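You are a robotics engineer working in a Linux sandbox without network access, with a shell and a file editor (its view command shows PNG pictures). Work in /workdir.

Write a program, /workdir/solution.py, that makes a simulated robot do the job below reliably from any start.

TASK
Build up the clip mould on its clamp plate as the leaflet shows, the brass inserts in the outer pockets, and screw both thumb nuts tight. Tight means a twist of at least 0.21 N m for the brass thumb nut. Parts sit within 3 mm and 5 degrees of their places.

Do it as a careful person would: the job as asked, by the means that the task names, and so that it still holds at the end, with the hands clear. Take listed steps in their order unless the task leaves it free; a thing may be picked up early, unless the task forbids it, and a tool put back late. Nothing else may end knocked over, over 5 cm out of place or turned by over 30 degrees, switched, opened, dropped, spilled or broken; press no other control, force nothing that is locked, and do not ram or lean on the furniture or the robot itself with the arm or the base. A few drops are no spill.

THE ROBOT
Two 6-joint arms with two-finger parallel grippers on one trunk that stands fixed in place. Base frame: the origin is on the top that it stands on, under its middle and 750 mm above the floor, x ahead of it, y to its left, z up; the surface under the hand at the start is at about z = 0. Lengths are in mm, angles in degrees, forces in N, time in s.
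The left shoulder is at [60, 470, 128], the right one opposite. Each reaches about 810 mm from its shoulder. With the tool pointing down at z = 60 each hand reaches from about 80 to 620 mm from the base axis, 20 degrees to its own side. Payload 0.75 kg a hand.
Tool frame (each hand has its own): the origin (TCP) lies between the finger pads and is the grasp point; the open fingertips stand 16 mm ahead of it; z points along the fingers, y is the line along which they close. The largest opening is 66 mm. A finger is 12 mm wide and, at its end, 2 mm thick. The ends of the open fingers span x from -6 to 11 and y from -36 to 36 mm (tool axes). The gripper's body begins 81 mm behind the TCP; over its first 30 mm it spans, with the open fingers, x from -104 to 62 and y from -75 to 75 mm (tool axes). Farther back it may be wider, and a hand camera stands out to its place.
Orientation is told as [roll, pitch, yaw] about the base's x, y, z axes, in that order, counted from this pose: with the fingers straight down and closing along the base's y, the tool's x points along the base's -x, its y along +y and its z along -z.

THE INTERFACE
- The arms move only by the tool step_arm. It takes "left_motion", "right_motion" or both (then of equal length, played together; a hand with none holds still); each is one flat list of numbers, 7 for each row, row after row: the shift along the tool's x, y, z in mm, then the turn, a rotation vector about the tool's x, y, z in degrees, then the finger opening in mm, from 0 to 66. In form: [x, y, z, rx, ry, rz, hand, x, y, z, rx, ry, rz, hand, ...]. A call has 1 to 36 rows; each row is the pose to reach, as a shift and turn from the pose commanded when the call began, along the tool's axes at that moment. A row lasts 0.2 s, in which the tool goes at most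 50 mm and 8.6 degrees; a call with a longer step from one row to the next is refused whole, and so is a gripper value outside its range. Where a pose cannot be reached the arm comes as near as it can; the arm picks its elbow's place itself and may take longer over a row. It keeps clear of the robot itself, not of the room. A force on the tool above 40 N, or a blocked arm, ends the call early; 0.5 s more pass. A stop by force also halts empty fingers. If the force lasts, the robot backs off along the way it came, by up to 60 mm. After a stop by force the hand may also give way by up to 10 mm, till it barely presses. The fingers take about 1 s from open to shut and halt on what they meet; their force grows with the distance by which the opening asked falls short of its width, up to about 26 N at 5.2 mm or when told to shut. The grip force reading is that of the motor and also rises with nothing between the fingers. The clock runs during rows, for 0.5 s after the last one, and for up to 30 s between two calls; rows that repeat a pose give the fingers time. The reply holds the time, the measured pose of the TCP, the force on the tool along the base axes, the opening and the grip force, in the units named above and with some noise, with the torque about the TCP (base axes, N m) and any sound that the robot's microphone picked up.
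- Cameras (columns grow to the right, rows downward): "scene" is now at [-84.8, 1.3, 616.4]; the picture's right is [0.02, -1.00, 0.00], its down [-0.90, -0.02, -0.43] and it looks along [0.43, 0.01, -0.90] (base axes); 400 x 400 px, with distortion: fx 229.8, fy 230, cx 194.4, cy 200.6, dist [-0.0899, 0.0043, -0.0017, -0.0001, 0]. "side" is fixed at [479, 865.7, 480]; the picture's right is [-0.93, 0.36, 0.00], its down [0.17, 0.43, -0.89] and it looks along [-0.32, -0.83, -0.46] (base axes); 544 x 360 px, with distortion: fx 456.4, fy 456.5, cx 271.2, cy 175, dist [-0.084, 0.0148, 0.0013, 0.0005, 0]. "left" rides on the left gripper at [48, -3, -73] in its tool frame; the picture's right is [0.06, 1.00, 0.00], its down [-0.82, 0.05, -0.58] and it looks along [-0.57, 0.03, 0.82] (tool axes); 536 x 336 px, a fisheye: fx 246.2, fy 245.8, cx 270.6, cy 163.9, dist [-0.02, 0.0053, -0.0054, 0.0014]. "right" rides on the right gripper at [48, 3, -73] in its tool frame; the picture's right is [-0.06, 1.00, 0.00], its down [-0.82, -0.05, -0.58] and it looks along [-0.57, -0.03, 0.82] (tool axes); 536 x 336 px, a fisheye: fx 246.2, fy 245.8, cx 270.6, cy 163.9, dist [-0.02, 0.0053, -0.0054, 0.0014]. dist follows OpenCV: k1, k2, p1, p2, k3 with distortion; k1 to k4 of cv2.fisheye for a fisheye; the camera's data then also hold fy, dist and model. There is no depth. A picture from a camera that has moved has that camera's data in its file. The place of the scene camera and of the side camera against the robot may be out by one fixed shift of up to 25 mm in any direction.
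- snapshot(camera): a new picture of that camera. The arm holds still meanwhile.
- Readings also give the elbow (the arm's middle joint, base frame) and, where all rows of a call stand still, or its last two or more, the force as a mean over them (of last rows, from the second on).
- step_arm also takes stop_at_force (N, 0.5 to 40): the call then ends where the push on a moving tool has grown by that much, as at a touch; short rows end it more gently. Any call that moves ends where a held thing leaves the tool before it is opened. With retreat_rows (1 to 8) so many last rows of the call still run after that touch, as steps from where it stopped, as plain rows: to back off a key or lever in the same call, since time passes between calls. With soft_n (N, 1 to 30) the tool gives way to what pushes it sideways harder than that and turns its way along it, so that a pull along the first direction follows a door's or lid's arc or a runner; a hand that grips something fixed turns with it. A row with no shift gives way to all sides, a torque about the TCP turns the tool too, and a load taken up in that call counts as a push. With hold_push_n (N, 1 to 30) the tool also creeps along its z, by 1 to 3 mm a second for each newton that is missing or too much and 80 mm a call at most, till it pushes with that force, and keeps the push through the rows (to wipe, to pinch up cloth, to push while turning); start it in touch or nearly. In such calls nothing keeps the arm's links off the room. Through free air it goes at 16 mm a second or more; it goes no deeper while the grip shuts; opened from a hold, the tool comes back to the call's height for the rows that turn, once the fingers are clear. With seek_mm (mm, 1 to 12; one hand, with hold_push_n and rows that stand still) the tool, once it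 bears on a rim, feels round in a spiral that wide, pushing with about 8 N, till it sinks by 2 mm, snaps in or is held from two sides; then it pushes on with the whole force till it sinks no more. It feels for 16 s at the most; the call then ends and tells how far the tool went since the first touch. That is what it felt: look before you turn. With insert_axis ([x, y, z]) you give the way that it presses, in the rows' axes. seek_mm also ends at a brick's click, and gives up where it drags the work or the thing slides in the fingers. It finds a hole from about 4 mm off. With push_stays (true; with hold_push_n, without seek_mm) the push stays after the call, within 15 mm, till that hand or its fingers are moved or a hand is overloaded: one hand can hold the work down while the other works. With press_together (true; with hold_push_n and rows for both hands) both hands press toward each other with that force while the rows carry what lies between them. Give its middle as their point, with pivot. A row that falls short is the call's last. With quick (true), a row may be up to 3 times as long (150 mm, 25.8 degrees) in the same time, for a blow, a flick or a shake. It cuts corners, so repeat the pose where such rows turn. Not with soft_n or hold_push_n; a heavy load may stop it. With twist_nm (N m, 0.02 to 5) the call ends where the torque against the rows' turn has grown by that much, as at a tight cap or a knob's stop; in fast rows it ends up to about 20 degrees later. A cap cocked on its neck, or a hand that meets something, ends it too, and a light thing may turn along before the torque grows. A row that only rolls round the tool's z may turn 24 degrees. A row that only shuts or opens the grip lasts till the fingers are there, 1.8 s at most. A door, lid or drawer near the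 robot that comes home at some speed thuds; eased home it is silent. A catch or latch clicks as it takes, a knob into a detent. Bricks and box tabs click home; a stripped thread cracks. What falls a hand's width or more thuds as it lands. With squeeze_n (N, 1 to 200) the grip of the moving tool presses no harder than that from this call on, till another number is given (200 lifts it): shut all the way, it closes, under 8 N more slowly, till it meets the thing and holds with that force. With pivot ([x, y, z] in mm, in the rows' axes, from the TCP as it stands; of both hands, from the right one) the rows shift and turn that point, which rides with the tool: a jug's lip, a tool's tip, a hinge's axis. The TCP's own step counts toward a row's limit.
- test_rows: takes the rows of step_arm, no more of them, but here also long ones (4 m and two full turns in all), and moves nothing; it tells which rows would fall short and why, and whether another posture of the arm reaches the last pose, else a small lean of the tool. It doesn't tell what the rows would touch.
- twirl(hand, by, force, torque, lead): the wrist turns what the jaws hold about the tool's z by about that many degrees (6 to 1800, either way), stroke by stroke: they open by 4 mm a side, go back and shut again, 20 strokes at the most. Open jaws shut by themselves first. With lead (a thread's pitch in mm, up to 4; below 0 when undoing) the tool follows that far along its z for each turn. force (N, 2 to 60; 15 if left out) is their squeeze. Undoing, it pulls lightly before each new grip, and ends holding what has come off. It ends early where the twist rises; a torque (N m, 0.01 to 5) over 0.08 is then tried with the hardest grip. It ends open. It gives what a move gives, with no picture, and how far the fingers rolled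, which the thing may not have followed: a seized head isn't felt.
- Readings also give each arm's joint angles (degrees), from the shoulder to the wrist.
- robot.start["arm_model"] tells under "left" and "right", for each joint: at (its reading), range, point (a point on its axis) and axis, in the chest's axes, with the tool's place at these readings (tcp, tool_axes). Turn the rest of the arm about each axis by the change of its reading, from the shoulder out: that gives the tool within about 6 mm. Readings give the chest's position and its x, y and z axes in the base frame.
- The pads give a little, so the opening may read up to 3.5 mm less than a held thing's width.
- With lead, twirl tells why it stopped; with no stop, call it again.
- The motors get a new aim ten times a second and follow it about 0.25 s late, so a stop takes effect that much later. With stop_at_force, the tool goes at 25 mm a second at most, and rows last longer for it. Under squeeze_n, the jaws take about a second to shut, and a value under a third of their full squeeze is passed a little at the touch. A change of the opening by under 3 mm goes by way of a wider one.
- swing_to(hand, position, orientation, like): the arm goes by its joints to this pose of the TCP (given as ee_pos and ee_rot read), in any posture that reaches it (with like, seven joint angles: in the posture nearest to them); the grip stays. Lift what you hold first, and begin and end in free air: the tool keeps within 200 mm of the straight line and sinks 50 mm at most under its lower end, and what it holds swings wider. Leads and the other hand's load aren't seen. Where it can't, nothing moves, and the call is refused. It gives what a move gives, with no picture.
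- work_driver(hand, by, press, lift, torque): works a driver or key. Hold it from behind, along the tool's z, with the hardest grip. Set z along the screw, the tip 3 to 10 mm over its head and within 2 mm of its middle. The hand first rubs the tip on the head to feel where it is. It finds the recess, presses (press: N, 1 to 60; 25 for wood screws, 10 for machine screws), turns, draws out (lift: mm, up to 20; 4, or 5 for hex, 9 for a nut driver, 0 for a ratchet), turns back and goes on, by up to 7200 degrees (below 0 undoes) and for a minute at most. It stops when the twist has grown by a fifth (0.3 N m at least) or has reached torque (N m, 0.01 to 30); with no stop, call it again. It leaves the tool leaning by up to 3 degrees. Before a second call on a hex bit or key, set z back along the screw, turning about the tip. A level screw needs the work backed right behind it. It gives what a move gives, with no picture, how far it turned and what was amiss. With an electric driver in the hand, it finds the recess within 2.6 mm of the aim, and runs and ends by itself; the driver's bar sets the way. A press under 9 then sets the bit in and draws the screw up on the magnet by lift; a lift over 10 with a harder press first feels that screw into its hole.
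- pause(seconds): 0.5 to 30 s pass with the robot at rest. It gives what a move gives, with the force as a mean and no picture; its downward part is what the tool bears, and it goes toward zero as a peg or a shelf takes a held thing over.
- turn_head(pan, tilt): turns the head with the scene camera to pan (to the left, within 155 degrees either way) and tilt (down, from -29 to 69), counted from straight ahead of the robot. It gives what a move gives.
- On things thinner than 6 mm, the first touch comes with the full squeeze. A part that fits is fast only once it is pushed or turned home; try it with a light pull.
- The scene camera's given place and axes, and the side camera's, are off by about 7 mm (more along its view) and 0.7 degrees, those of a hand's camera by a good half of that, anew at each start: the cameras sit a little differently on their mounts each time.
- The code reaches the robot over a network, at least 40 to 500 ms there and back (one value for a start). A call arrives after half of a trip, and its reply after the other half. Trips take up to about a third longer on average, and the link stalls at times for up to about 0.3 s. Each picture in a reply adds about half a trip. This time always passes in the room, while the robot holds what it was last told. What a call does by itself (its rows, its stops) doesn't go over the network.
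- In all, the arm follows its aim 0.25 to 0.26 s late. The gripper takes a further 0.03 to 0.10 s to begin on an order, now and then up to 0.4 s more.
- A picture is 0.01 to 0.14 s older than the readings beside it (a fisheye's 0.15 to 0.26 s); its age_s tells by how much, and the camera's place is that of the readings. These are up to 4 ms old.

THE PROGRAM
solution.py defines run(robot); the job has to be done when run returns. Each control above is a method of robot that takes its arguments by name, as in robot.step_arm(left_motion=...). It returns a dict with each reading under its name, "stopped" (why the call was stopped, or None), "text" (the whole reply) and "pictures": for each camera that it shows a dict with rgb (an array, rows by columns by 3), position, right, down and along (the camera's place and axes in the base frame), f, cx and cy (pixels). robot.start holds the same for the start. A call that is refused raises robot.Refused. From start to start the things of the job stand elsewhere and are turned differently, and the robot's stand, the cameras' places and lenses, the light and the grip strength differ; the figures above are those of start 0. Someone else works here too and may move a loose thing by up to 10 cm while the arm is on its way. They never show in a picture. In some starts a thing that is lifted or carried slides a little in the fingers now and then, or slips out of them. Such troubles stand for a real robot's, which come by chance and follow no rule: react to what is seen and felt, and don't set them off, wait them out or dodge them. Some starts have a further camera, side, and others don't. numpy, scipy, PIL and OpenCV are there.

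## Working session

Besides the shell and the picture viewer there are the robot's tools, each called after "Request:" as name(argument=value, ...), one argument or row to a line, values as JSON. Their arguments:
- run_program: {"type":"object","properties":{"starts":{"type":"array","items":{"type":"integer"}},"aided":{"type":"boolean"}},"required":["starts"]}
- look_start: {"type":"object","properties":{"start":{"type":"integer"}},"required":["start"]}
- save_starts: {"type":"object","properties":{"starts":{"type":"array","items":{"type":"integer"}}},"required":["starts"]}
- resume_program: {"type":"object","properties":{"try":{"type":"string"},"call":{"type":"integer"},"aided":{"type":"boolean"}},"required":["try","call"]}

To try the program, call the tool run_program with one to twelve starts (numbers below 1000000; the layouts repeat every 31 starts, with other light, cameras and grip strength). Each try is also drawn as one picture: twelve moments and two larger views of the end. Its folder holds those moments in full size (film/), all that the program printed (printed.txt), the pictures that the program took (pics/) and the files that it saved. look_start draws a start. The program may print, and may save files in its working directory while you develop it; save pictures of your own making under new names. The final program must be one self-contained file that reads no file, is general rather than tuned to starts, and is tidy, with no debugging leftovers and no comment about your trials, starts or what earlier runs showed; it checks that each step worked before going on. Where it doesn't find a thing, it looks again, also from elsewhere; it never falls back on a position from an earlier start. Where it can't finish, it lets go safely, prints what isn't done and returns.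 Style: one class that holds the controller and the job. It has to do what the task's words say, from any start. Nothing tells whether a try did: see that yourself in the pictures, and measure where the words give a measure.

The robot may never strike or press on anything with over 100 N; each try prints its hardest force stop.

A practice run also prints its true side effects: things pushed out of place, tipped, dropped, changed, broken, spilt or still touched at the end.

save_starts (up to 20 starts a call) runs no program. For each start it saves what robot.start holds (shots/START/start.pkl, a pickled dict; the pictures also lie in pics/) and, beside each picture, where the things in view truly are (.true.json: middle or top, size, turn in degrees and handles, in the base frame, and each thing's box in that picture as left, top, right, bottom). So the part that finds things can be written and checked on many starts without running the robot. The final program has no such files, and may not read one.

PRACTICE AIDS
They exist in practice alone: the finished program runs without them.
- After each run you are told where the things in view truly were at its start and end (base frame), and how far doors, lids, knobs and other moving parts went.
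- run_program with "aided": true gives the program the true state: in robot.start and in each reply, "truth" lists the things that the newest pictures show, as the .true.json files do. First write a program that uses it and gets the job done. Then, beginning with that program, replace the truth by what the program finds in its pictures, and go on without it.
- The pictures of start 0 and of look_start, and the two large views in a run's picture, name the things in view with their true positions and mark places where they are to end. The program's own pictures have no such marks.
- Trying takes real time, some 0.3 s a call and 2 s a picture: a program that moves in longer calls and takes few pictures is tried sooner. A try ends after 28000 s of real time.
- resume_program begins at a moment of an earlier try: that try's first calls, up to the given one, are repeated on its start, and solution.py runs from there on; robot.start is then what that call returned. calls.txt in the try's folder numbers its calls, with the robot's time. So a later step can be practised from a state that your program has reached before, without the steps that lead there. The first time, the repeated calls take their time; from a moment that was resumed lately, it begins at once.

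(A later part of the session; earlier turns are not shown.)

```bash
cd /workdir && sed -n 268,470p src/z_job.py
```

```text
        home = arm.chain.home[:2, 3] - arm.chain.points[0, :2]
        swing = wrap(np.degrees(np.arctan2(offset[1], offset[0]) - np.arctan2(home[1], home[0])))
        guess[0] += swing * arm.chain.axes[0, 2]
        guess[5] = wrap(guess[5] + (yaw_of(goal) - yaw_of(arm.chain.home) - swing) * np.sign(arm.chain.axes[5, 2]))
        q, short = solve(self.kinematics(arm), goal, guess)
        q[5] = wrap(q[5])
        inside = (q > arm.chain.limits[:, 0] + margin) & (q < arm.chain.limits[:, 1] - margin)
        return q if short < 0.1 and inside.all() else None

    def straight(self, arm, goal, pace=25.0, q=None):
        """The joint path of a straight move, from q or from where the arm is."""
        kinematics, path = self.kinematics(arm), [arm.q if q is None else q]
        here = kinematics(path[0])[0]
        step = twist(inverse(here) @ goal)
        count = int(max(np.linalg.norm(step[:3]) / pace, np.linalg.norm(step[3:]) / 8)) + 1
        for share in np.arange(1, count + 1) / count:
            T = leaned(arm.chain, here @ pose(step[:3] * share, step[3:] * share), LONGEST_REACH)
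            path.append(solve(kinematics, T, path[-1])[0])
        return path[1:]

    def move(self, arm, goal, pace=25.0, **options):
        self.follow(arm, self.straight(arm, goal, pace), **options)

    def raised(self, arm, T):
        return leaned(arm.chain, lifted(T, max(TRAVEL_Z - T[2, 3], 0)))

    def swing(self, arm, first, last, radius):
        """The joint path from one raised posture to another, drawn in on the way to a radius about the arm's foot."""
        kinematics, foot, path = self.kinematics(arm), arm.chain.points[0, :2], []

        def drawn_in(q):
            T = kinematics(q)[0]
            out = T[:2, 3] - foot
            return solve(kinematics, pose((*(unit(out) * min(radius - np.linalg.norm(out), 0)), 0)) @ T, q)[0]

        stations = first, drawn_in(first), drawn_in(last), last
        for a, b in zip(stations, stations[1:]):
            count = int(np.ceil(max(np.abs(b - a) / (4.5, 5, 5, 7, 7, 7)) - 0.01))
            for i in range(1, count + 1):
                q = a + (b - a) * i / count
                path.append(solve(kinematics, self.raised(arm, kinematics(q)[0]), q)[0])
        return path or [last]

    def travel(self, arm, goal):
        """Rises, swings over at a safe height and clear of the leaflets, and comes down on goal."""
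        here, goal = self.tool(arm), leaned(arm.chain, goal)
        path = self.straight(arm, self.raised(arm, here), 30) if here[2, 3] < TRAVEL_Z - 10 else []
        first, last = path[-1] if path else arm.q, self.joints_for(arm, self.raised(arm, goal))
        if last is None:
            raise RuntimeError("a place is out of reach")
        points, ways = hand_points(66), []
        if arm.held:
            points = np.vstack([points, moved(self.mount(arm) @ arm.held.T, arm.held.kind.shape.edges[:, :3])])
        for radius in (700, 400, 300):
            way = self.swing(arm, first, last, radius)
            ways.append((min(self.room_aloft(moved(self.kinematics(arm)(q)[0], points)) for q in way), way))
            if ways[-1][0] > 20:
                break
        room, way = max(ways, key=lambda item: item[0])
        say('travel', arm.name, goal[:3, 3].round(), 'room', [round(r) for r, _ in ways], only=room < 20 or len(ways) > 1)
        if room < -8:
            raise RuntimeError("the way is blocked")
        self.follow(arm, path + way + (self.straight(arm, goal, 30, last) if goal[2, 3] < TRAVEL_Z else []), hold=3)

    def settle(self, arm, goal, point, within, tries=5):
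        """Nudges single joints until a point of the tool is at its goal: across, in height and in turn."""
        scale = 1 / np.array([within[0], within[0], within[1], within[2], within[2], within[2]])
        for _ in range(tries):
            T, J = self.kinematics(arm)(arm.q)
            miss = np.r_[moved(goal, point) - moved(T, point), twist(goal @ inverse(T))[3:]] * scale
            if max(np.hypot(*miss[:2]), abs(miss[2]), np.hypot(*miss[3:5]), abs(miss[5])) < 1:
                break
            J[:3] += np.radians(np.cross(J[3:].T, T[:3, :3] @ point)).T
            J = J * scale[:, None]
            jitter = (J ** 2).sum(0) * np.array([0.05, 0.17, 0.14, 0.14, 0.14, 0.14]) ** 2
            best, step = np.inf, None
            for choice in range(1, 64):
                use = (choice >> np.arange(6)) % 2 > 0
                part = np.linalg.lstsq(J[:, use], miss, rcond=None)[0]
                cost = ((J[:, use] @ part - miss) ** 2).sum() + jitter[use].sum()
                if cost < best:
                    best, step = cost, np.zeros(6)
                    step[use] = part
            self.nudge(arm, step)

    def nudge(self, arm, step):
        """Turns some joints a little, and leaves the aims of the others as they are."""
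        way, (sag, play) = np.sign(step), self.band(arm, arm.q)
        aim = arm.q + step + sag + way * play
        further = way * np.maximum(way * aim, way * arm.aim + np.minimum(np.abs(step), 0.12))
        aim = np.where(way == arm.way, further, aim)
        arm.way = np.where(way != 0, way, arm.way)
        self.send(arm, [np.where(way != 0, aim, arm.aim)])

    def set_jaws(self, arm, opening, **options):
        arm.jaws = float(np.clip(opening, 0, 66))
        self.send(arm, [arm.aim] * 2, **options)

    def relax(self, arm):
        """Takes the push out of all joints."""
        self.send(arm, [arm.q + self.band(arm, arm.q)[0]] * 2)

    def use(self, arm):
        """Turns to an arm, and puts the other one out of its way."""
        if arm is not self.arm:
            self.park(self.arm)
            self.arm = arm

    def park(self, arm):
        self.travel(arm, upright(230, arm.side * 450, 280) @ DOWN)

    def rise(self, arm):
        here = self.tool(arm)
        self.move(arm, lifted(here, np.clip(150 - here[2, 3], 5 if here[2, 3] > 170 else 40, None)), 15, hold=3)

    # ------------------------------------------------------------ getting to know the table

    def find_mould(self):
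        """Finds the mould and the leaflets roughly, with the head's camera."""
        for arm in self.arms:
            self.park(arm)
        plate = Record(**{**vars(CLAMP_PLATE.stances[0]), "shape": self.mould})
        for pan, tilt in ((0, 60), (25, 55), (-25, 55)):
            self.robot.turn_head(pan=pan, tilt=tilt)
            view = make_view(self.robot.snapshot(camera="scene")["pictures"]["scene"])
            fits = [verify(view, plate, place) for place in guesses(view, ground_plan(view), plate, least=0.45)]
            best = max((found for found in fits if found.face > 0.4), key=lambda found: found.share, default=None)
            if best and best.share > 0.45:
                self.leaflets = self.leaflets or find_leaflets(view)
                self.assume(MOULD, best.T, (12, 12, 1.5))
                return
        raise RuntimeError("the clamp plate is not to be seen")

    def viewpoint(self, arm, point, z, turn):
        """A pose of the tool at height z from which its camera sees a point on the table."""
        foot = arm.chain.points[0, :2]
        heading = np.arctan2(*(point - foot)[::-1]) + np.radians(turn)
        at = point - (0.27 * z - 30) * np.array([np.cos(heading), np.sin(heading)])
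        radius = np.linalg.norm(at - foot)
        at = foot + unit(at - foot) * np.clip(radius, 190, 550)
        if radius > 550:
            heading = np.arctan2(*(point - at)[::-1]) + np.radians(np.clip(turn, -12, 12))
        return upright(*at, z, np.degrees(heading)) @ DOWN

    def nearest_arm(self, point):
        return min(self.arms, key=lambda arm: np.linalg.norm(point - arm.chain.points[0, :2]))

    def calibrate(self, arm, sightings=3):
        """Learns how an arm's readings err by looking at the mould from several sides."""
        self.use(arm)
        seen = 0
        for z, turn in ((250, 0), (190, 70), (165, -70), (220, 35), (220, -35), (300, 0)):
            self.travel(arm, self.viewpoint(arm, self.state[MOULD][:2], z, turn))
            seen += self.sight(arm, self.look(arm), self.mould, MOULD) > 0
            if seen == sightings:
                return
        raise RuntimeError("the clamp plate is not to be seen")

    def survey(self, enough, places, z):
        """Looks over the table with both hands until enough has been found."""
        for arm in sorted(self.arms, key=lambda arm: arm is not self.arm):
            for x, y, yaw in places:
                if not enough():
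                    self.look_from(arm, upright(x, y * arm.side, z, yaw * arm.side) @ DOWN)

    def look_at(self, point, enough):
        """Looks at a place on the table from several sides, and with either hand, until enough has been found."""
        for arm in sorted(self.arms, key=lambda arm: arm is not self.nearest_arm(point)):
            for z, turn in ((200, 0), (250, 60), (250, -60)):
                if not enough() and np.linalg.norm(point - arm.chain.points[0, :2]) < 680:
                    self.look_from(arm, self.viewpoint(arm, point, z, turn))

    def look_from(self, arm, T):
        if self.joints_for(arm, leaned(arm.chain, T)) is not None and self.room(moved(T, hand_points(66))) > 10:
            self.use(arm)
            arm.jaws = 66.0
            self.travel(arm, T)
            self.take_in(self.look(arm))

    def all_found(self):
        return self.loose(STAND) and all(len(self.loose(part)) >= len(part.seats) for part in ORDER)

    def seek(self, part):
        """Looks for a part that is not on the map: where it was last, and then all over the table."""
        self.gone_missing.add(part.name)
        if part.name in self.last_seen:
            self.look_at(self.last_seen[part.name], lambda: self.loose(part))
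        for places, z in ((SECOND_SURVEY, 210), (SURVEY, 270)):
            self.survey(lambda: self.loose(part), places, z)

    # ------------------------------------------------------------ choosing how to handle a part

    def effort(self, arm, T, opening, skip=None, rise=0.0):
        """How ill a pose of the tool suits an arm, by its reach, its lean and its want of room."""
        reach = reach_of(arm.chain, lifted(T, rise))
        if reach > LONGEST_REACH - 3 or reach_of(arm.chain, T) < SHORTEST_REACH or T[2, 2] > -0.45:
            return np.inf
        hand = hand_points(round(opening))
        points = moved(T, hand)
        room = min(self.room(points, skip), points[hand[:, 2] < -60, 2].min() - 3)
        snags = gap(self.mould, self.place(MOULD), points[hand[:, 2] < 5]) < 2.5
        q = self.joints_for(arm, T, 10) if room > -3 and not snags else None
        if q is None:
```

```bash
cd /workdir && sed -n 470,645p src/z_job.py
```

```text
        if q is None:
            return np.inf
        roll = abs(q[5]) / 300 + max(abs(q[5]) - 145, 0) / 15
        return max(reach - 555, 0) / 8 + tilt_of(T) / 4 + roll + max(10 - room, 0) ** 2 / 12

    def seating(self, arm, part, grip, seat, skip=None):
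        """The least effort with which an arm seats a part in a grip, and the part's turn for it."""
        return min((self.effort(arm, self.place(MOULD) @ upright(*seat, turn) @ grip.T, grip.width + 10, skip,
                                part.catches[0] + 6 - seat[2]), turn) for turn in turns_of(part.stances[0].period))

    def best_seating(self, part, seat, skip=None):
        """The arm and the grip that would suit a seat best."""
        return min((Record(cost=self.seating(arm, part, grip, seat, skip)[0], arm=arm, grip=grip)
                    for arm in self.arms for grip in grips(part.stances[0]) if grip.lean < 20),
                   key=lambda choice: choice.cost)

    def picking(self, arm, thing, grip):
        """The least effort with which an arm takes a thing in a grip, and the thing's turn for it."""
        options = []
        for turn in turns_of(thing.stance.period):
            place = thing.T @ upright(0, 0, 0, turn) @ thing.stance.rest
            T = leaned(arm.chain, place @ grip.T)
            cost = sum(1 + 5 * (np.linalg.norm(twist(inverse(tried) @ T)[3:]) < 40)
                       for name, tried in thing.misses if name == arm.name)
            if thing.stance.quarters:
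                cost += RIGHTING * landing(thing.kind, inverse(place) @ T)[0].quarters
            options.append((cost + self.effort(arm, T, grip.opening, thing) + 25 * abs(T[2, 1]), turn))
        return min(options)

    def plan(self, part, things):
        """The easiest way to bring one of these things to one of the open seats."""
        best = Record(cost=np.inf)
        for seat in self.open_seats[part.name]:
            least = self.best_seating(part, seat, things[0]).cost
            for thing in things:
                for arm in self.arms:
                    for grip in grips(thing.stance) if apart(thing.T, pose(arm.chain.points[0])) < 720 else ():
                        if grip.lean / 4 < best.cost:
                            cost, turn = self.picking(arm, thing, grip)
                            if cost < best.cost:
                                cost += min(self.seating(arm, part, grip, seat, thing)[0] - least, RELAY)
                            if cost < best.cost:
                                best = Record(cost=cost, arm=arm, thing=thing, grip=grip, turn=turn, seat=seat)
        if best.cost == np.inf:
            for thing in things:
                self.forget(thing)
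            raise RuntimeError("no hand can get at it")
        say('plan', part.name, best.arm.name, best.thing.T[:2, 3].round(), f'cost {best.cost:.1f} w {best.grip.width} lean {best.grip.lean} turn {best.turn}', best.seat, 'q', best.thing.stance.quarters)
        return best

    def free_place(self, arm, stance, rest, takers):
        """A place where an arm can leave its part in a stance, for one of some (arm, grip) to take it from."""
        grip, spots, options = rest @ self.carrying(arm, pose()), [], []
        for x in range(120, 460, 20):
            for y in range(-320, 380, 20):
                far = [np.linalg.norm((x, y) - other.chain.points[0, :2]) for other, _ in [(arm, None)] + takers]
                far = max(far[0], min(far[1:], default=0))
                if far < 620:
                    room = self.room(np.array([(x, y, 8.0)]) + rim(RING.stances[0], 0, 0))
                    cost = max(far - 520, 0) / 10 + (30 - room) / 3 + apart(pose((x, y, 0)), self.tool(arm)) / 500
                    spots.append((cost, x, y))
        tried = []
        for _, x, y in sorted(spots):
            if len(tried) < 8 + 16 * (not options) and all(np.hypot(x - a, y - b) > 30 for a, b in tried):
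                tried.append((x, y))
                for yaw in range(0, 360, 30):
                    place = upright(x, y, 0, yaw)
                    room = self.room(moved(place, np.vstack([rim(stance, grow, 8) for grow in (0, -0.3 * stance.size[1])])))
                    cost = self.effort(arm, place @ grip, arm.held.width + 10, rise=20) if room > 10 else np.inf
                    if cost < min(options, default=[np.inf])[0]:
                        cost += min((self.effort(other, upright(x, y, 0, yaw + turn) @ stance.rest @ hold.T, hold.opening)
                                     for other, hold in takers for turn in turns_of(stance.period or 180)), default=0)
                        options += [(cost + (30 - room) / 5, x, y, yaw)] * int(cost < np.inf)
        if not options:
            raise RuntimeError("there is no room to set it down")
        say('relay', np.array(min(options)), stance.quarters)
        return upright(*min(options)[1:3], 0, min(options)[3])

    # ------------------------------------------------------------ taking a part

    def sight_thing(self, arm, thing, spread=None):
        """Looks at a thing from close by; where it is no longer there, looks what there is instead."""
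        view = self.look(arm)
        if spread:
            self.assume(PART, thing.T, (spread, spread, 3 if thing.stance.period else 0.01))
        others = [(self.mould, self.place(MOULD))] if thing.stance.rest[2, 3] < 16 else []
        share = self.sight(arm, view, thing.stance.shape, PART, others)
        check = verify(view, thing.stance, self.place(PART))
        odd = share < 0.85 and apart(thing.T, self.place(PART)) > 4 and check.face < 0.2 and check.shown > 0.3
        if not share or odd:
            self.forget(thing)
            self.take_in(view)
            raise RuntimeError("it is not where it was")
        thing.T, thing.distance = self.place(PART), 200
        return view

    def aiming_at(self, arm, grasp):
        """A pose above a grasp from which the tool points at it, as steeply as the arm's reach allows."""
        tips, axis = moved(grasp, (0, 0, TIP_Z)), unit(np.cross(grasp[:3, 2], (0, 0, -1)))
        final = self.joints_for(arm, leaned(arm.chain, grasp))
        for share in (1, 0.7, 0.4, 0):
            T = pose(tips, axis * share * tilt_of(grasp)) @ pose(-tips) @ grasp
            T = T @ pose((0, 0, max(135 - T[2, 3], 60) / T[2, 2]))
            q = self.joints_for(arm, self.raised(arm, T))
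            if reach_of(arm.chain, T) < LONGEST_REACH and q is not None and (final is None or abs(q[5] - final[5]) < 120):
                break
        return T

    def fetch(self, part):
        """Takes a loose part of a kind."""
        for thing in self.loose(part):
            self.look_at(thing.T[:2, 3], lambda: all(other.distance < DOUBTFUL or apart(other.T, thing.T) > 26
                                                     for other in self.loose(part)))
        if not self.loose(part):
            self.seek(part)
        if not self.loose(part):
            raise LookupError("it is nowhere to be seen")
        plan = self.plan(part, self.loose(part))
        thing = plan.thing

        def grasp():
            return thing.T @ upright(0, 0, 0, plan.turn) @ thing.stance.rest @ plan.grip.T

        for first_look in (True, False):
            arm, turned = plan.arm, grasp()[:3, :3]
            self.use(arm)
            arm.jaws = plan.grip.opening
            thing.misses.append((arm.name, grasp()))
            self.travel(arm, self.aiming_at(arm, grasp()))
            view = self.sight_thing(arm, thing, 9)
            thing.misses.pop()
            if first_look:
                self.take_in(view, thing)
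                plan = self.plan(part, [thing])
            if plan.arm is arm and np.allclose(turned, grasp()[:3, :3], atol=0.3):
                break
        arm.jaws = plan.grip.opening
        thing.misses.append((arm.name, grasp()))
        top = thing.stance.size[2] if part is not EJECTOR else 30
        clear = top + 8 - moved(grasp(), (0, 0, TIP_Z))[2]
        self.move(arm, lifted(grasp(), clear), hold=3)
        self.sight_thing(arm, thing)
        self.settle(arm, leaned(arm.chain, lifted(grasp(), clear), LONGEST_REACH), (0, 0, TIP_Z), (2, 5, 1.5))
        self.move(arm, lifted(grasp(), 0.5), 10)
        self.settle(arm, leaned(arm.chain, grasp(), LONGEST_REACH), (0, 0, TIP_Z), (1.3, 1.2, 1.2))
        say('gripping at', twist(inverse(grasp()) @ self.tool(arm)))
        off = twist(inverse(self.tool(arm)) @ grasp()) * (1, 0, 1, 0, 1, 0)
        self.forget(thing)
        self.set_jaws(arm, 0, squeeze_n=200)
        say('opening', arm.opening, plan.grip.width)
        T = inverse(arm.mount) @ pose(off[:3], off[3:]) @ inverse(plan.grip.T)
        arm.held = Record(kind=part, width=plan.grip.width, seat=plan.seat, T=T, first=T, share=0.8, seen=False, mishaps=0)
        if not self.holds(arm):
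            raise RuntimeError("the grip is empty")
        self.move(arm, lifted(grasp(), 25), 10, hold=3)
        self.check_held(arm, self.look(arm))

    def holds(self, arm):
        return bool(arm.held) and abs(arm.opening + 1.5 - arm.held.width) < 4

    def check_held(self, arm, view):
        if not self.holds(arm):
            raise RuntimeError("it has slipped out")
        self.sight_held(arm, view)
        if not arm.held.seen:
            raise RuntimeError("it is not between the fingers as it should be")

    # ------------------------------------------------------------ putting a part in

    def carrying(self, arm, place):
        """The tool's pose that puts the held part at place."""
        return place @ inverse(self.mount(arm) @ arm.held.T)

    def offset(self, arm, seat):
        """Where the held part is, as seen from its seat."""
        return twist(inverse(seat) @ self.camera(arm) @ arm.held.T)
```

```bash
cd /workdir && cat src/f_parts.py src/g_find.py
```

```text
# ---------------------------------------------------------------- the kit
# Each part has its origin in the middle of its underside, with x along the mould's length.

PLATE_TOP, PILLAR_TOP, STUD_TOP, STUD_X = 16.0, 87.5, 112.3, 66.0
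THREAD_START, NUT_SEAT, PITCH = 104.5, 95.0, 1.5
BOTH = (-1, 1)

# Colours against the mat: red-green and yellow-blue per light, and the least and the most light.
MAT, WOOD, WHITE, BRIGHT = (0, 0, 55, 128), (0.3, 0.5, 80, 190), (0.03, 0.05, 150, 400), (0.04, 0.04, 122, 400)
GLARE = (0.04, 0.02, 55, 115)       # black steel that mirrors the light


def clamp_plate_items():
    items = block(214.5, 91, 1.6, PLATE_TOP, foot=0.3, step=4)
    for a in BOTH:
        items += post(a * STUD_X, 0, 5.8, PLATE_TOP, PILLAR_TOP, top=0, foot=0.3)
        items += post(a * STUD_X, 0, 4.67, PILLAR_TOP, STUD_TOP)
        items += post(a * 29, a * 19, 3.85, PLATE_TOP, 32, top=0.5, side=0.3, foot=0.3)
        for b in BOTH:
            items += post(a * 96, b * 34, 5.15, PLATE_TOP, 18.7, -1, side=0, foot=0.5)
            items += post(a * STUD_X, b * 19, 3.05, PLATE_TOP, 22, top=0.3, side=0.3, foot=0.3)
    return items


def spacer_items():
    return (block(26, 56, 0, 34, foot=0.7) + circle(0, 0, 34, 6.3, -1)
            + circle(0, 19, 34, 3.3, -1) + circle(0, -19, 34, 3.3, -1))


def ejector_items():
    items = block(100, 56, 0, 9.5)
    for a in BOTH:
        items += circle(a * 29, a * 19, 9.5, 4.3, -1) + post(0, a * 20, 3, 9.5, 51.5, foot=0.3)
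        items += post(a * 17, 0, 2, 9.5, 58, foot=0.3) + post(a * 41, 0, 2, 9.5, 58, foot=0.3)
    return items


def core_items():
    items = block(160, 56, 0, 18, 1, foot=0.3, step=3)
    for a in BOTH:
        items += circle(a * STUD_X, 0, 18, 6.15, -1) + circle(0, a * 20, 18, 3.6, -1)
        items += frame(a * 17, 0, 18, 21, 35) + frame(a * 41, 0, 18, 21, 35)
    return items


def cover_items():
    return block(160, 56, 0, 22, 1, foot=0.3, step=3) + [
        item for x in (-STUD_X, 0, STUD_X) for item in circle(x, 0, 22, 6.15, -1)]


def insert_items():
    return block(20, 34, 0, 16, foot=0.7, step=1.5) + circle(0, 0, 16, 2.9, -1, 0.5)


def tube_items(radius, bore, low, high):
    return post(0, 0, radius, low, high, side=1, foot=0.5) + circle(0, 0, high, bore, -1)


def bush_items():
    return (post(0, 0, 12, 10.5, 23, top=0, side=1, foot=0.7) + circle(0, 0, 24.5, 10.9)
            + circle(0, 0, 24.5, 2.3, -1) + post(0, 0, 5.8, 0, 10.5, top=0, side=1, foot=0.7))


def stand_items():
    items = block(152, 44, 0, 4, foot=0, step=3) + block(28, 28, 4, 18, foot=0) + circle(0, 0, 18, 6, -1)
    return items + [item for a in BOTH for item in solid((a * 52 - 8.5, -17.5, 4), (a * 52 + 8.5, 17.5, 13))]


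def leaflet_items():
    """The leaflet's board, before it is leaned back."""
    items = line((0, -210, 0), (0, 210, 0), (0, 0, -1), step=6) + solid((0.5, -210, 0), (150, 210, 297))
    return items + [item for a in BOTH for item in line((0, a * 210, 0), (0, a * 210, 110), (0, a, 0), step=3)]


def corner_items():
    """A leaflet that stands far to the right, of which the left corner of its foot shows."""
    return (line((0, 0, 0), (0, -130, 0), (0, 0, -1), step=3) + line((0, 0, 0), (130, 0, 0), (0, 1, 0), step=3)
            + [item for z in range(0, 260, 40) for item in solid((0.47 * z + 1, -420, z), (190, -1, z + 40))])


def body_items(feet, neck, column):
    """The post of the robot's head and the columns of its arms, with these radii."""
    items = post(0, 0, 54, 0, 48) + [item for z in range(40, 560, 40) for item in post(-0.138 * z, 0, neck, z, z + 40)]
    return items + [item for x, y in feet for item in post(x, y, 104, 0, 14) + post(x, y, column, 0, 185)]


def shifted(items, offset):
    out = []
    for item in items:
        if hasattr(item, "edge"):
            out.append(Record(edge=item.edge + np.r_[offset, np.zeros(8)]))
        elif hasattr(item, "box"):
            out.append(Record(box=item.box + offset))
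        else:
            out.append(Record(post=np.add(item.post, (*offset[:2], 0, offset[2], offset[2])), weight=item.weight))
    return out


def kind(name, items, size, colour, round_=False, tips=0.0, catches=(), seats=(), weight=0.0, rest=pose()):
    """tips: height of the finger tips on the part; catches: heights at which it can catch on its way down."""
    part = Record(name=name, items=items, shape=model(items), size=np.array(size, float), colour=colour, round=round_,
                  tips=tips, catches=catches, seats=list(seats), weight=weight, tumbles=[])
    part.stances = [stance_of(part, rest, size, 0 if round_ else 180)]
    return part


def stance_of(part, rest, size, period, ground=MAT, colour=None):
    """A way in which a part can rest, some quarter turns from upright; after period it looks the same again."""
    return Record(kind=part, rest=rest, shape=model(part.items, rest), size=np.array(size, float), period=period,
                  ground=ground, colour=colour or part.colour, quarters=round(1 - rest[2, 2]))


LEAFLET = kind("leaflet", leaflet_items(), (200, 420, 265), WHITE, rest=pose(turn=(0, 25, 0)))
FAR_LEAFLET = kind("leaflet", corner_items(), (100, 100, 265), WHITE)
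CLAMP_PLATE = kind("clamp plate", clamp_plate_items(), (214.5, 91, STUD_TOP), (0, -0.03, 70, 170))
STAND = kind("stand", stand_items(), (152, 44, 18), WOOD)
SPACER = kind("spacer", spacer_items(), (26, 56, 34), (-0.28, -0.72, 55, 130), False,
              18, (STUD_TOP, PILLAR_TOP, 22), [(a * STUD_X, 0, 16) for a in BOTH], 0.1)
EJECTOR = kind("ejector plate", ejector_items(), (100, 56, 58), (1.34, 0.8, 45, 110), False,
               3, (32,), [(0, 0, 16)], 0.15)
SPRING = kind("spring", tube_items(7, 3.8, 0, 23), (14, 14, 23), (0.23, 0.85, 80, 190), True,
              12, (67.5,), [(0, a * 20, 25.5) for a in BOTH])
CORE = kind("core plate", core_items(), (160, 56, 18), BRIGHT, False,
            4, (STUD_TOP, PILLAR_TOP, 74, 67.5), [(0, 0, 50)], 0.35)
BRASS_INSERT = kind("brass insert", insert_items(), (20, 34, 16), (0.25, 0.59, 70, 200), False,
                    10, (74, 68), [(a * 41, 0, 60) for a in BOTH])
BLACK_INSERT = kind("black insert", insert_items(), (20, 34, 16), (0.02, 0, 35, 125), False,
                    10, (74, 68), [(a * 17, 0, 60) for a in BOTH])
COVER = kind("cover plate", cover_items(), (160, 56, 22), BRIGHT, False,
             7, (STUD_TOP, PILLAR_TOP, 76), [(0, 0, 68)], 0.45)
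BUSH = kind("sprue bush", bush_items(), (24, 24, 24.5), (0.53, 0.58, 65, 150), True, 14, (90,), [(0, 0, 78.5)])
RING = kind("locating ring", tube_items(24, 12.2, 0, 10), (48, 48, 10), BRIGHT, True, 2.5, (104,), [(0, 0, 90)])
WASHER = kind("washer", tube_items(13, 5.4, 0, 5), (26, 26, 5), (0.08, 0.08, 20, 62), True,
              1, (STUD_TOP,), [(a * STUD_X, 0, 90) for a in BOTH])
NUT = kind("thumb nut", tube_items(15, 5, 5.5, 17) + post(0, 0, 10, 0, 5.5, top=0, foot=0.5), (30, 30, 17), (0.38, 0.91, 65, 170), True,
           7, (STUD_TOP,), [(a * STUD_X, 0, THREAD_START) for a in BOTH])
WASHER.stances.append(stance_of(WASHER, pose((0, 0, 13)), (26, 26, 18), 0, WOOD))
BUSH.stances.append(stance_of(BUSH, pose((-12.25, 0, 12), (0, 90, 0)), (24.5, 24, 24), 360))
SPRING.stances.append(stance_of(SPRING, pose((-11.5, 0, 7), (0, 90, 0)), (23, 14, 14), 180))
WASHER.tumbles += [stance_of(WASHER, way.rest, way.size, 0, way.ground, GLARE) for way in WASHER.stances]
BUSH.tumbles.append(stance_of(BUSH, pose((0, 0, 24.5), (0, 180, 0)), BUSH.size, 0))
NUT.tumbles.append(stance_of(NUT, pose((-11, 0, 15), (0, 90, 0)), (17, 30, 30), 360))
for fallen in (SPACER, BRASS_INSERT, BLACK_INSERT):
    fallen.tumbles += [stance_of(fallen, pose((-fallen.size[2] / 2, 0, fallen.size[0] / 2), (0, 90, 0)), fallen.size[[2, 1, 0]], 180),
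                       stance_of(fallen, pose((0, fallen.size[2] / 2, fallen.size[1] / 2), (90, 0, 0)), fallen.size[[0, 2, 1]], 180)]
ORDER = [SPACER, EJECTOR, SPRING, CORE, BRASS_INSERT, BLACK_INSERT, COVER, BUSH, RING, WASHER, NUT]


def turns_of(period):
    """The turns that leave a thing looking the same."""
    return range(0, 360, period or 30)


def grips(stance):
    """Ways to take hold of a part in a stance, the plain ones first: the tool's pose in the part's frame."""
    part = stance.kind
    middle = moved(stance.rest, (0, 0, part.tips + 4))
    for lean in (0, 12, -12, 25, -25, 45, -45):
        for yaw in range(0, stance.period or 90, 90):
            for shift in (0, -4) if part is EJECTOR else (0,):
                T = pose(middle, (0, 0, yaw)) @ DOWN @ pose((shift, 0, 0), (0, lean, 0)) @ pose((-PAD_X, 0, 4 - TIP_Z))
                lowest = moved(T, FINGER_HULLS[0][:2])[:, 2].min()
                T = inverse(stance.rest) @ lifted(T, max(1 - lowest, 0))
                width = part.size[np.abs(T[:3, 1]).argmax()]
                if width < 60 and abs(T[2, 1]) < 0.5:
                    yield Record(T=T, width=width, opening=min(width + 16, 66), lean=abs(lean))


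def landing(part, T):
    """The most upright stance in which a part can be set down from a grip, and the part's pose in it."""
    options = [(stance, stance.rest @ upright(0, 0, 0, turn)) for stance in part.stances + part.tumbles for turn in (0, 180)]
    return next(((stance, rest) for stance, rest in options if (rest @ T)[2, 2] < -0.6), options[0])


# ---------------------------------------------------------------- finding things on the table

TABLE = np.array([(-60, -700), (720, 720)], float)      # the part of the table that is searched
DOUBTFUL = 2000.0       # stands for the distance of a thing that seemed to lie on its side in a slanting view


def likeness(chan, colour):
    light = np.maximum(chan[..., 0], 20)
    red, yellow, darkest, lightest = colour
    off = ((chan[..., 1] / light - red) ** 2 + (chan[..., 2] / light - yellow) ** 2
           ) / (0.09 + 0.1 * np.hypot(red, yellow)) ** 2
    off += (np.maximum(np.maximum(darkest - light, light - lightest), 0) / 10) ** 2
    return np.exp(-off / 2).astype(np.float32)


def colour_at(view, points, colour):
    """How like a colour a view is at points in the base frame, and which of them it shows."""
    pixels = project(view, moved(inverse(view.T), points))
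    return likeness(lookup(view.chan, pixels[None])[0], colour), in_sight(view, pixels)


def ground_plan(view):
    """The view redrawn on the table's level, with the directions of its edges as doubled angles."""
    eye = view.T[:3, 3]
    cell, reach = max(1.05 * eye[2] / view.f[0], 1.0), 1.43 * eye[2]
    low, high = np.maximum(eye[:2] - reach, TABLE[0]), np.minimum(eye[:2] + reach, TABLE[1])
    xy = np.stack(np.meshgrid(*(np.arange(a, b, cell) for a, b in zip(low, high))), -1)
    pixels = project(view, moved(inverse(view.T), np.dstack([xy, 0 * xy[..., 0]])))
    seen = in_sight(view, pixels) & (np.linalg.norm(xy - eye[:2], axis=2) < reach)
    x, y, width, height = cv2.boundingRect(seen.astype(np.uint8))
    if min(width, height) < 10:
        return None
    xy, pixels, seen = (a[y:y + height, x:x + width] for a in (xy, pixels, seen))
    chan = lookup(view.chan, pixels)
    smooth = cv2.GaussianBlur(chan, (0, 0), 0.8)
    dx, dy = (cv2.Sobel(smooth, cv2.CV_32F, *d, scale=1 / 8) for d in ((1, 0), (0, 1)))
    size = np.sqrt((dx ** 2 + dy ** 2).sum(2)) + 1e-3
    edges = np.dstack([(dx ** 2 - dy ** 2).sum(2), (2 * dx * dy).sum(2)]) * (seen / size / (size + 5))[..., None]
    return Record(xy=xy, cell=cell, chan=chan, seen=seen, edges=edges.astype(np.float32))


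def pattern(shape):
    """The edges of a shape's main level as seen from straight above: places, directions, weights, level."""
    if not hasattr(shape, "pattern"):
        sky = Record(f=np.full(2, 2000.0), c=np.full(2, 300.0), k=np.zeros(5), fisheye=False, clear=np.ones((600, 600)))
        seen = outline(sky, shape, inverse(pose((0, 0, 2000), (180, 0, 0))))
        z = seen.points[:, 2]
        level = z[((np.abs(z[:, None] - z) < 3) @ seen.weight).argmax()]
        keep = np.abs(z - level) < 4
        shape.pattern = (seen.points[keep, :2], np.arctan2(-seen.normal[keep, 1], seen.normal[keep, 0]),
                         seen.weight[keep] / seen.weight[keep].sum(), level)
    return shape.pattern


def guesses(view, plan, stance, most=4, least=0.58):
    """The places on the table where the edges and the colours suit a stance best."""
    points, angles, weights, level = pattern(stance.shape)
    eye = view.T[:3, 3]
    swell = eye[2] / (eye[2] - level)
    points = points * swell / plan.cell
    radius, narrow = int(np.linalg.norm(points, axis=1).max()) + 3, int(0.7 * stance.size[:2].min() / plan.cell)
    colour = likeness(plan.chan, stance.colour) * plan.seen
    x, y, width, height = cv2.boundingRect((cv2.blur(colour, (narrow, narrow)) > 0.25).astype(np.uint8))
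    if not width:
        return []
    image = cv2.copyMakeBorder(np.dstack([plan.edges, colour]), *[radius] * 4, cv2.BORDER_CONSTANT)
    image = image[y:y + height + 2 * radius, x:x + width + 2 * radius]
    yaws = np.linspace(0, stance.period, int(stance.period * radius / 170) + 1, endpoint=False)
    score, best, found = np.zeros((height, width), np.float32), np.zeros((height, width)), []
    for yaw in np.radians(yaws):
        at = np.round(points @ [[np.cos(yaw), np.sin(yaw)], [-np.sin(yaw), np.cos(yaw)]]).astype(np.int32) + radius
        edges, face = np.zeros((2 * radius + 1,) * 2 + (2,), np.float32), np.zeros((2 * radius + 1,) * 2, np.float32)
        np.add.at(edges, (at[:, 1], at[:, 0]), np.c_[np.cos(2 * (angles + yaw)), np.sin(2 * (angles + yaw))] * weights[:, None])
        cv2.fillConvexPoly(face, cv2.convexHull(at), 1)
        match = cv2.matchTemplate(image, np.dstack([edges, face * (0.4 / face.sum())]), cv2.TM_CCORR)
        best[match > score] = np.degrees(yaw)
        score = np.maximum(score, match)
    while len(found) < most and score.max() > least:
        row, col = np.unravel_index(score.argmax(), score.shape)
        middle = eye[:2] + (plan.xy[y + row, x + col] - eye[:2]) / swell
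        found.append(upright(*middle, 0, best[row, col]))
        cv2.circle(score, (int(col), int(row)), narrow, 0, -1)
    return found


def rim(stance, grow, z):
    """Points round a stance's footprint, so far outside it."""
    a = np.linspace(0, 2 * np.pi, 32, endpoint=False)
    way = np.c_[np.cos(a), np.sin(a)]
    if stance.period:
        way /= np.abs(way).max(1, keepdims=True)
    return np.c_[way * (stance.size[:2] / 2 + grow), np.full(32, z)]


def verify(view, stance, place, others=(), spread=1.0):
    """Fits a stance near a place, and weighs its edges, its colour and the ground round it."""
    prior = inverse(view.T) @ place
    doubt = np.diag(np.square([4, 4, 2.5 * spread, spread, spread, 6 if stance.period else 0.01]))
    found = fit(view, stance.shape, prior, prior, doubt, others, (3, 2))
    T, level = view.T @ found.T, pattern(stance.shape)[3]
    face, shown = colour_at(view, moved(T, rim(stance, -0.13 * stance.size[:2].min(), level)), stance.colour)
    ground, open_ = colour_at(view, moved(T, rim(stance, 5 + 0.1 * level, level)), stance.ground)
    distance = np.linalg.norm(found.T[:3, 3])
    return Record(kind=stance.kind, stance=stance, T=upright(*T[:2, 3], 0, yaw_of(T)), share=found.share,
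                  merit=found.count * (2 - 1 / max(found.share, 0.01)) * (0.65 if stance.quarters else 1),
                  shown=shown.mean(), misses=[],
                  distance=DOUBTFUL if stance.quarters and view.T[2, 3] < 0.9 * distance else distance,
                  face=face[shown].sum() / max(shown.sum(), 1), ground=ground[open_].sum() / max(open_.sum(), 1))


def middle_of(thing):
    shape = thing.stance.shape
    return moved(thing.T @ shape.rest, (0, 0, 5) if thing.kind is EJECTOR else (shape.low + shape.high) / 2)


def clash(a, b, eye):
    """Whether two things take the same place in a view, so that only one of them can be real."""
    if any(one.kind is STAND and other.stance.ground is WOOD for one, other in ((a, b), (b, a))):
        return False
    return any(behind(one.stance.shape, one.T, middle_of(other), eye)
               or gap(one.stance.shape, one.T, moved(other.T, rim(other.stance, 0, middle_of(one)[2]))) < -4
               for one, other in ((a, b), (b, a)))


def detect(view, stances, fixed):
    """The things in these stances that a view shows on the table; fixed are the (shape, pose) known to be there."""
    plan, eye = ground_plan(view), view.T[:3, 3]
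    if plan is None:
        return []
    candidates = [verify(view, stance, place) for stance in stances for place in guesses(view, plan, stance)
                  if not any(behind(shape, T, moved(place, (0, 0, 6)), eye) for shape, T in fixed)]
    things = []
    for thing in sorted(candidates, key=lambda thing: -thing.merit):
        if (thing.share > 0.8 and min(thing.face, thing.ground) > 0.35 and thing.shown > 0.85
                and not any(clash(thing, other, eye) for other in things)):
            things.append(thing)
    return things


def find_leaflets(view):
    """The leaflets in a view of the head's camera, as (shape, pose); their size tells the camera's true height."""
    plan, eye, found = ground_plan(view), view.T[:3, 3], []
    for part, period, levels in ((LEAFLET, 180, (-28, -9, 9, 28)), (FAR_LEAFLET, 360, (0,))):
        stance = stance_of(part, part.stances[0].rest, part.size, period)
        places = [upright(*(T[:3, 3] + (eye - T[:3, 3]) * z / eye[2]), wrap(yaw_of(T), period))
                  for T in guesses(view, plan, stance, 6, 0.8) for z in levels]
        fits = [locate(view, stance.shape, inverse(view.T) @ T, (5, 12, 5, 0.1, 0.1, 1.9))
                for T in places if abs(yaw_of(T)) < 45]
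        for result in sorted(fits, key=lambda result: -result.count):
            T = view.T @ result.T
            T[2, 3] = 0
            edge = moved(T @ stance.rest, stance.shape.edges[:, :3])
            if result.share > 0.7 and all(gap(shape, other, edge) > 20 for shape, other in found):
                found.append((stance.shape, T))
    return found
```

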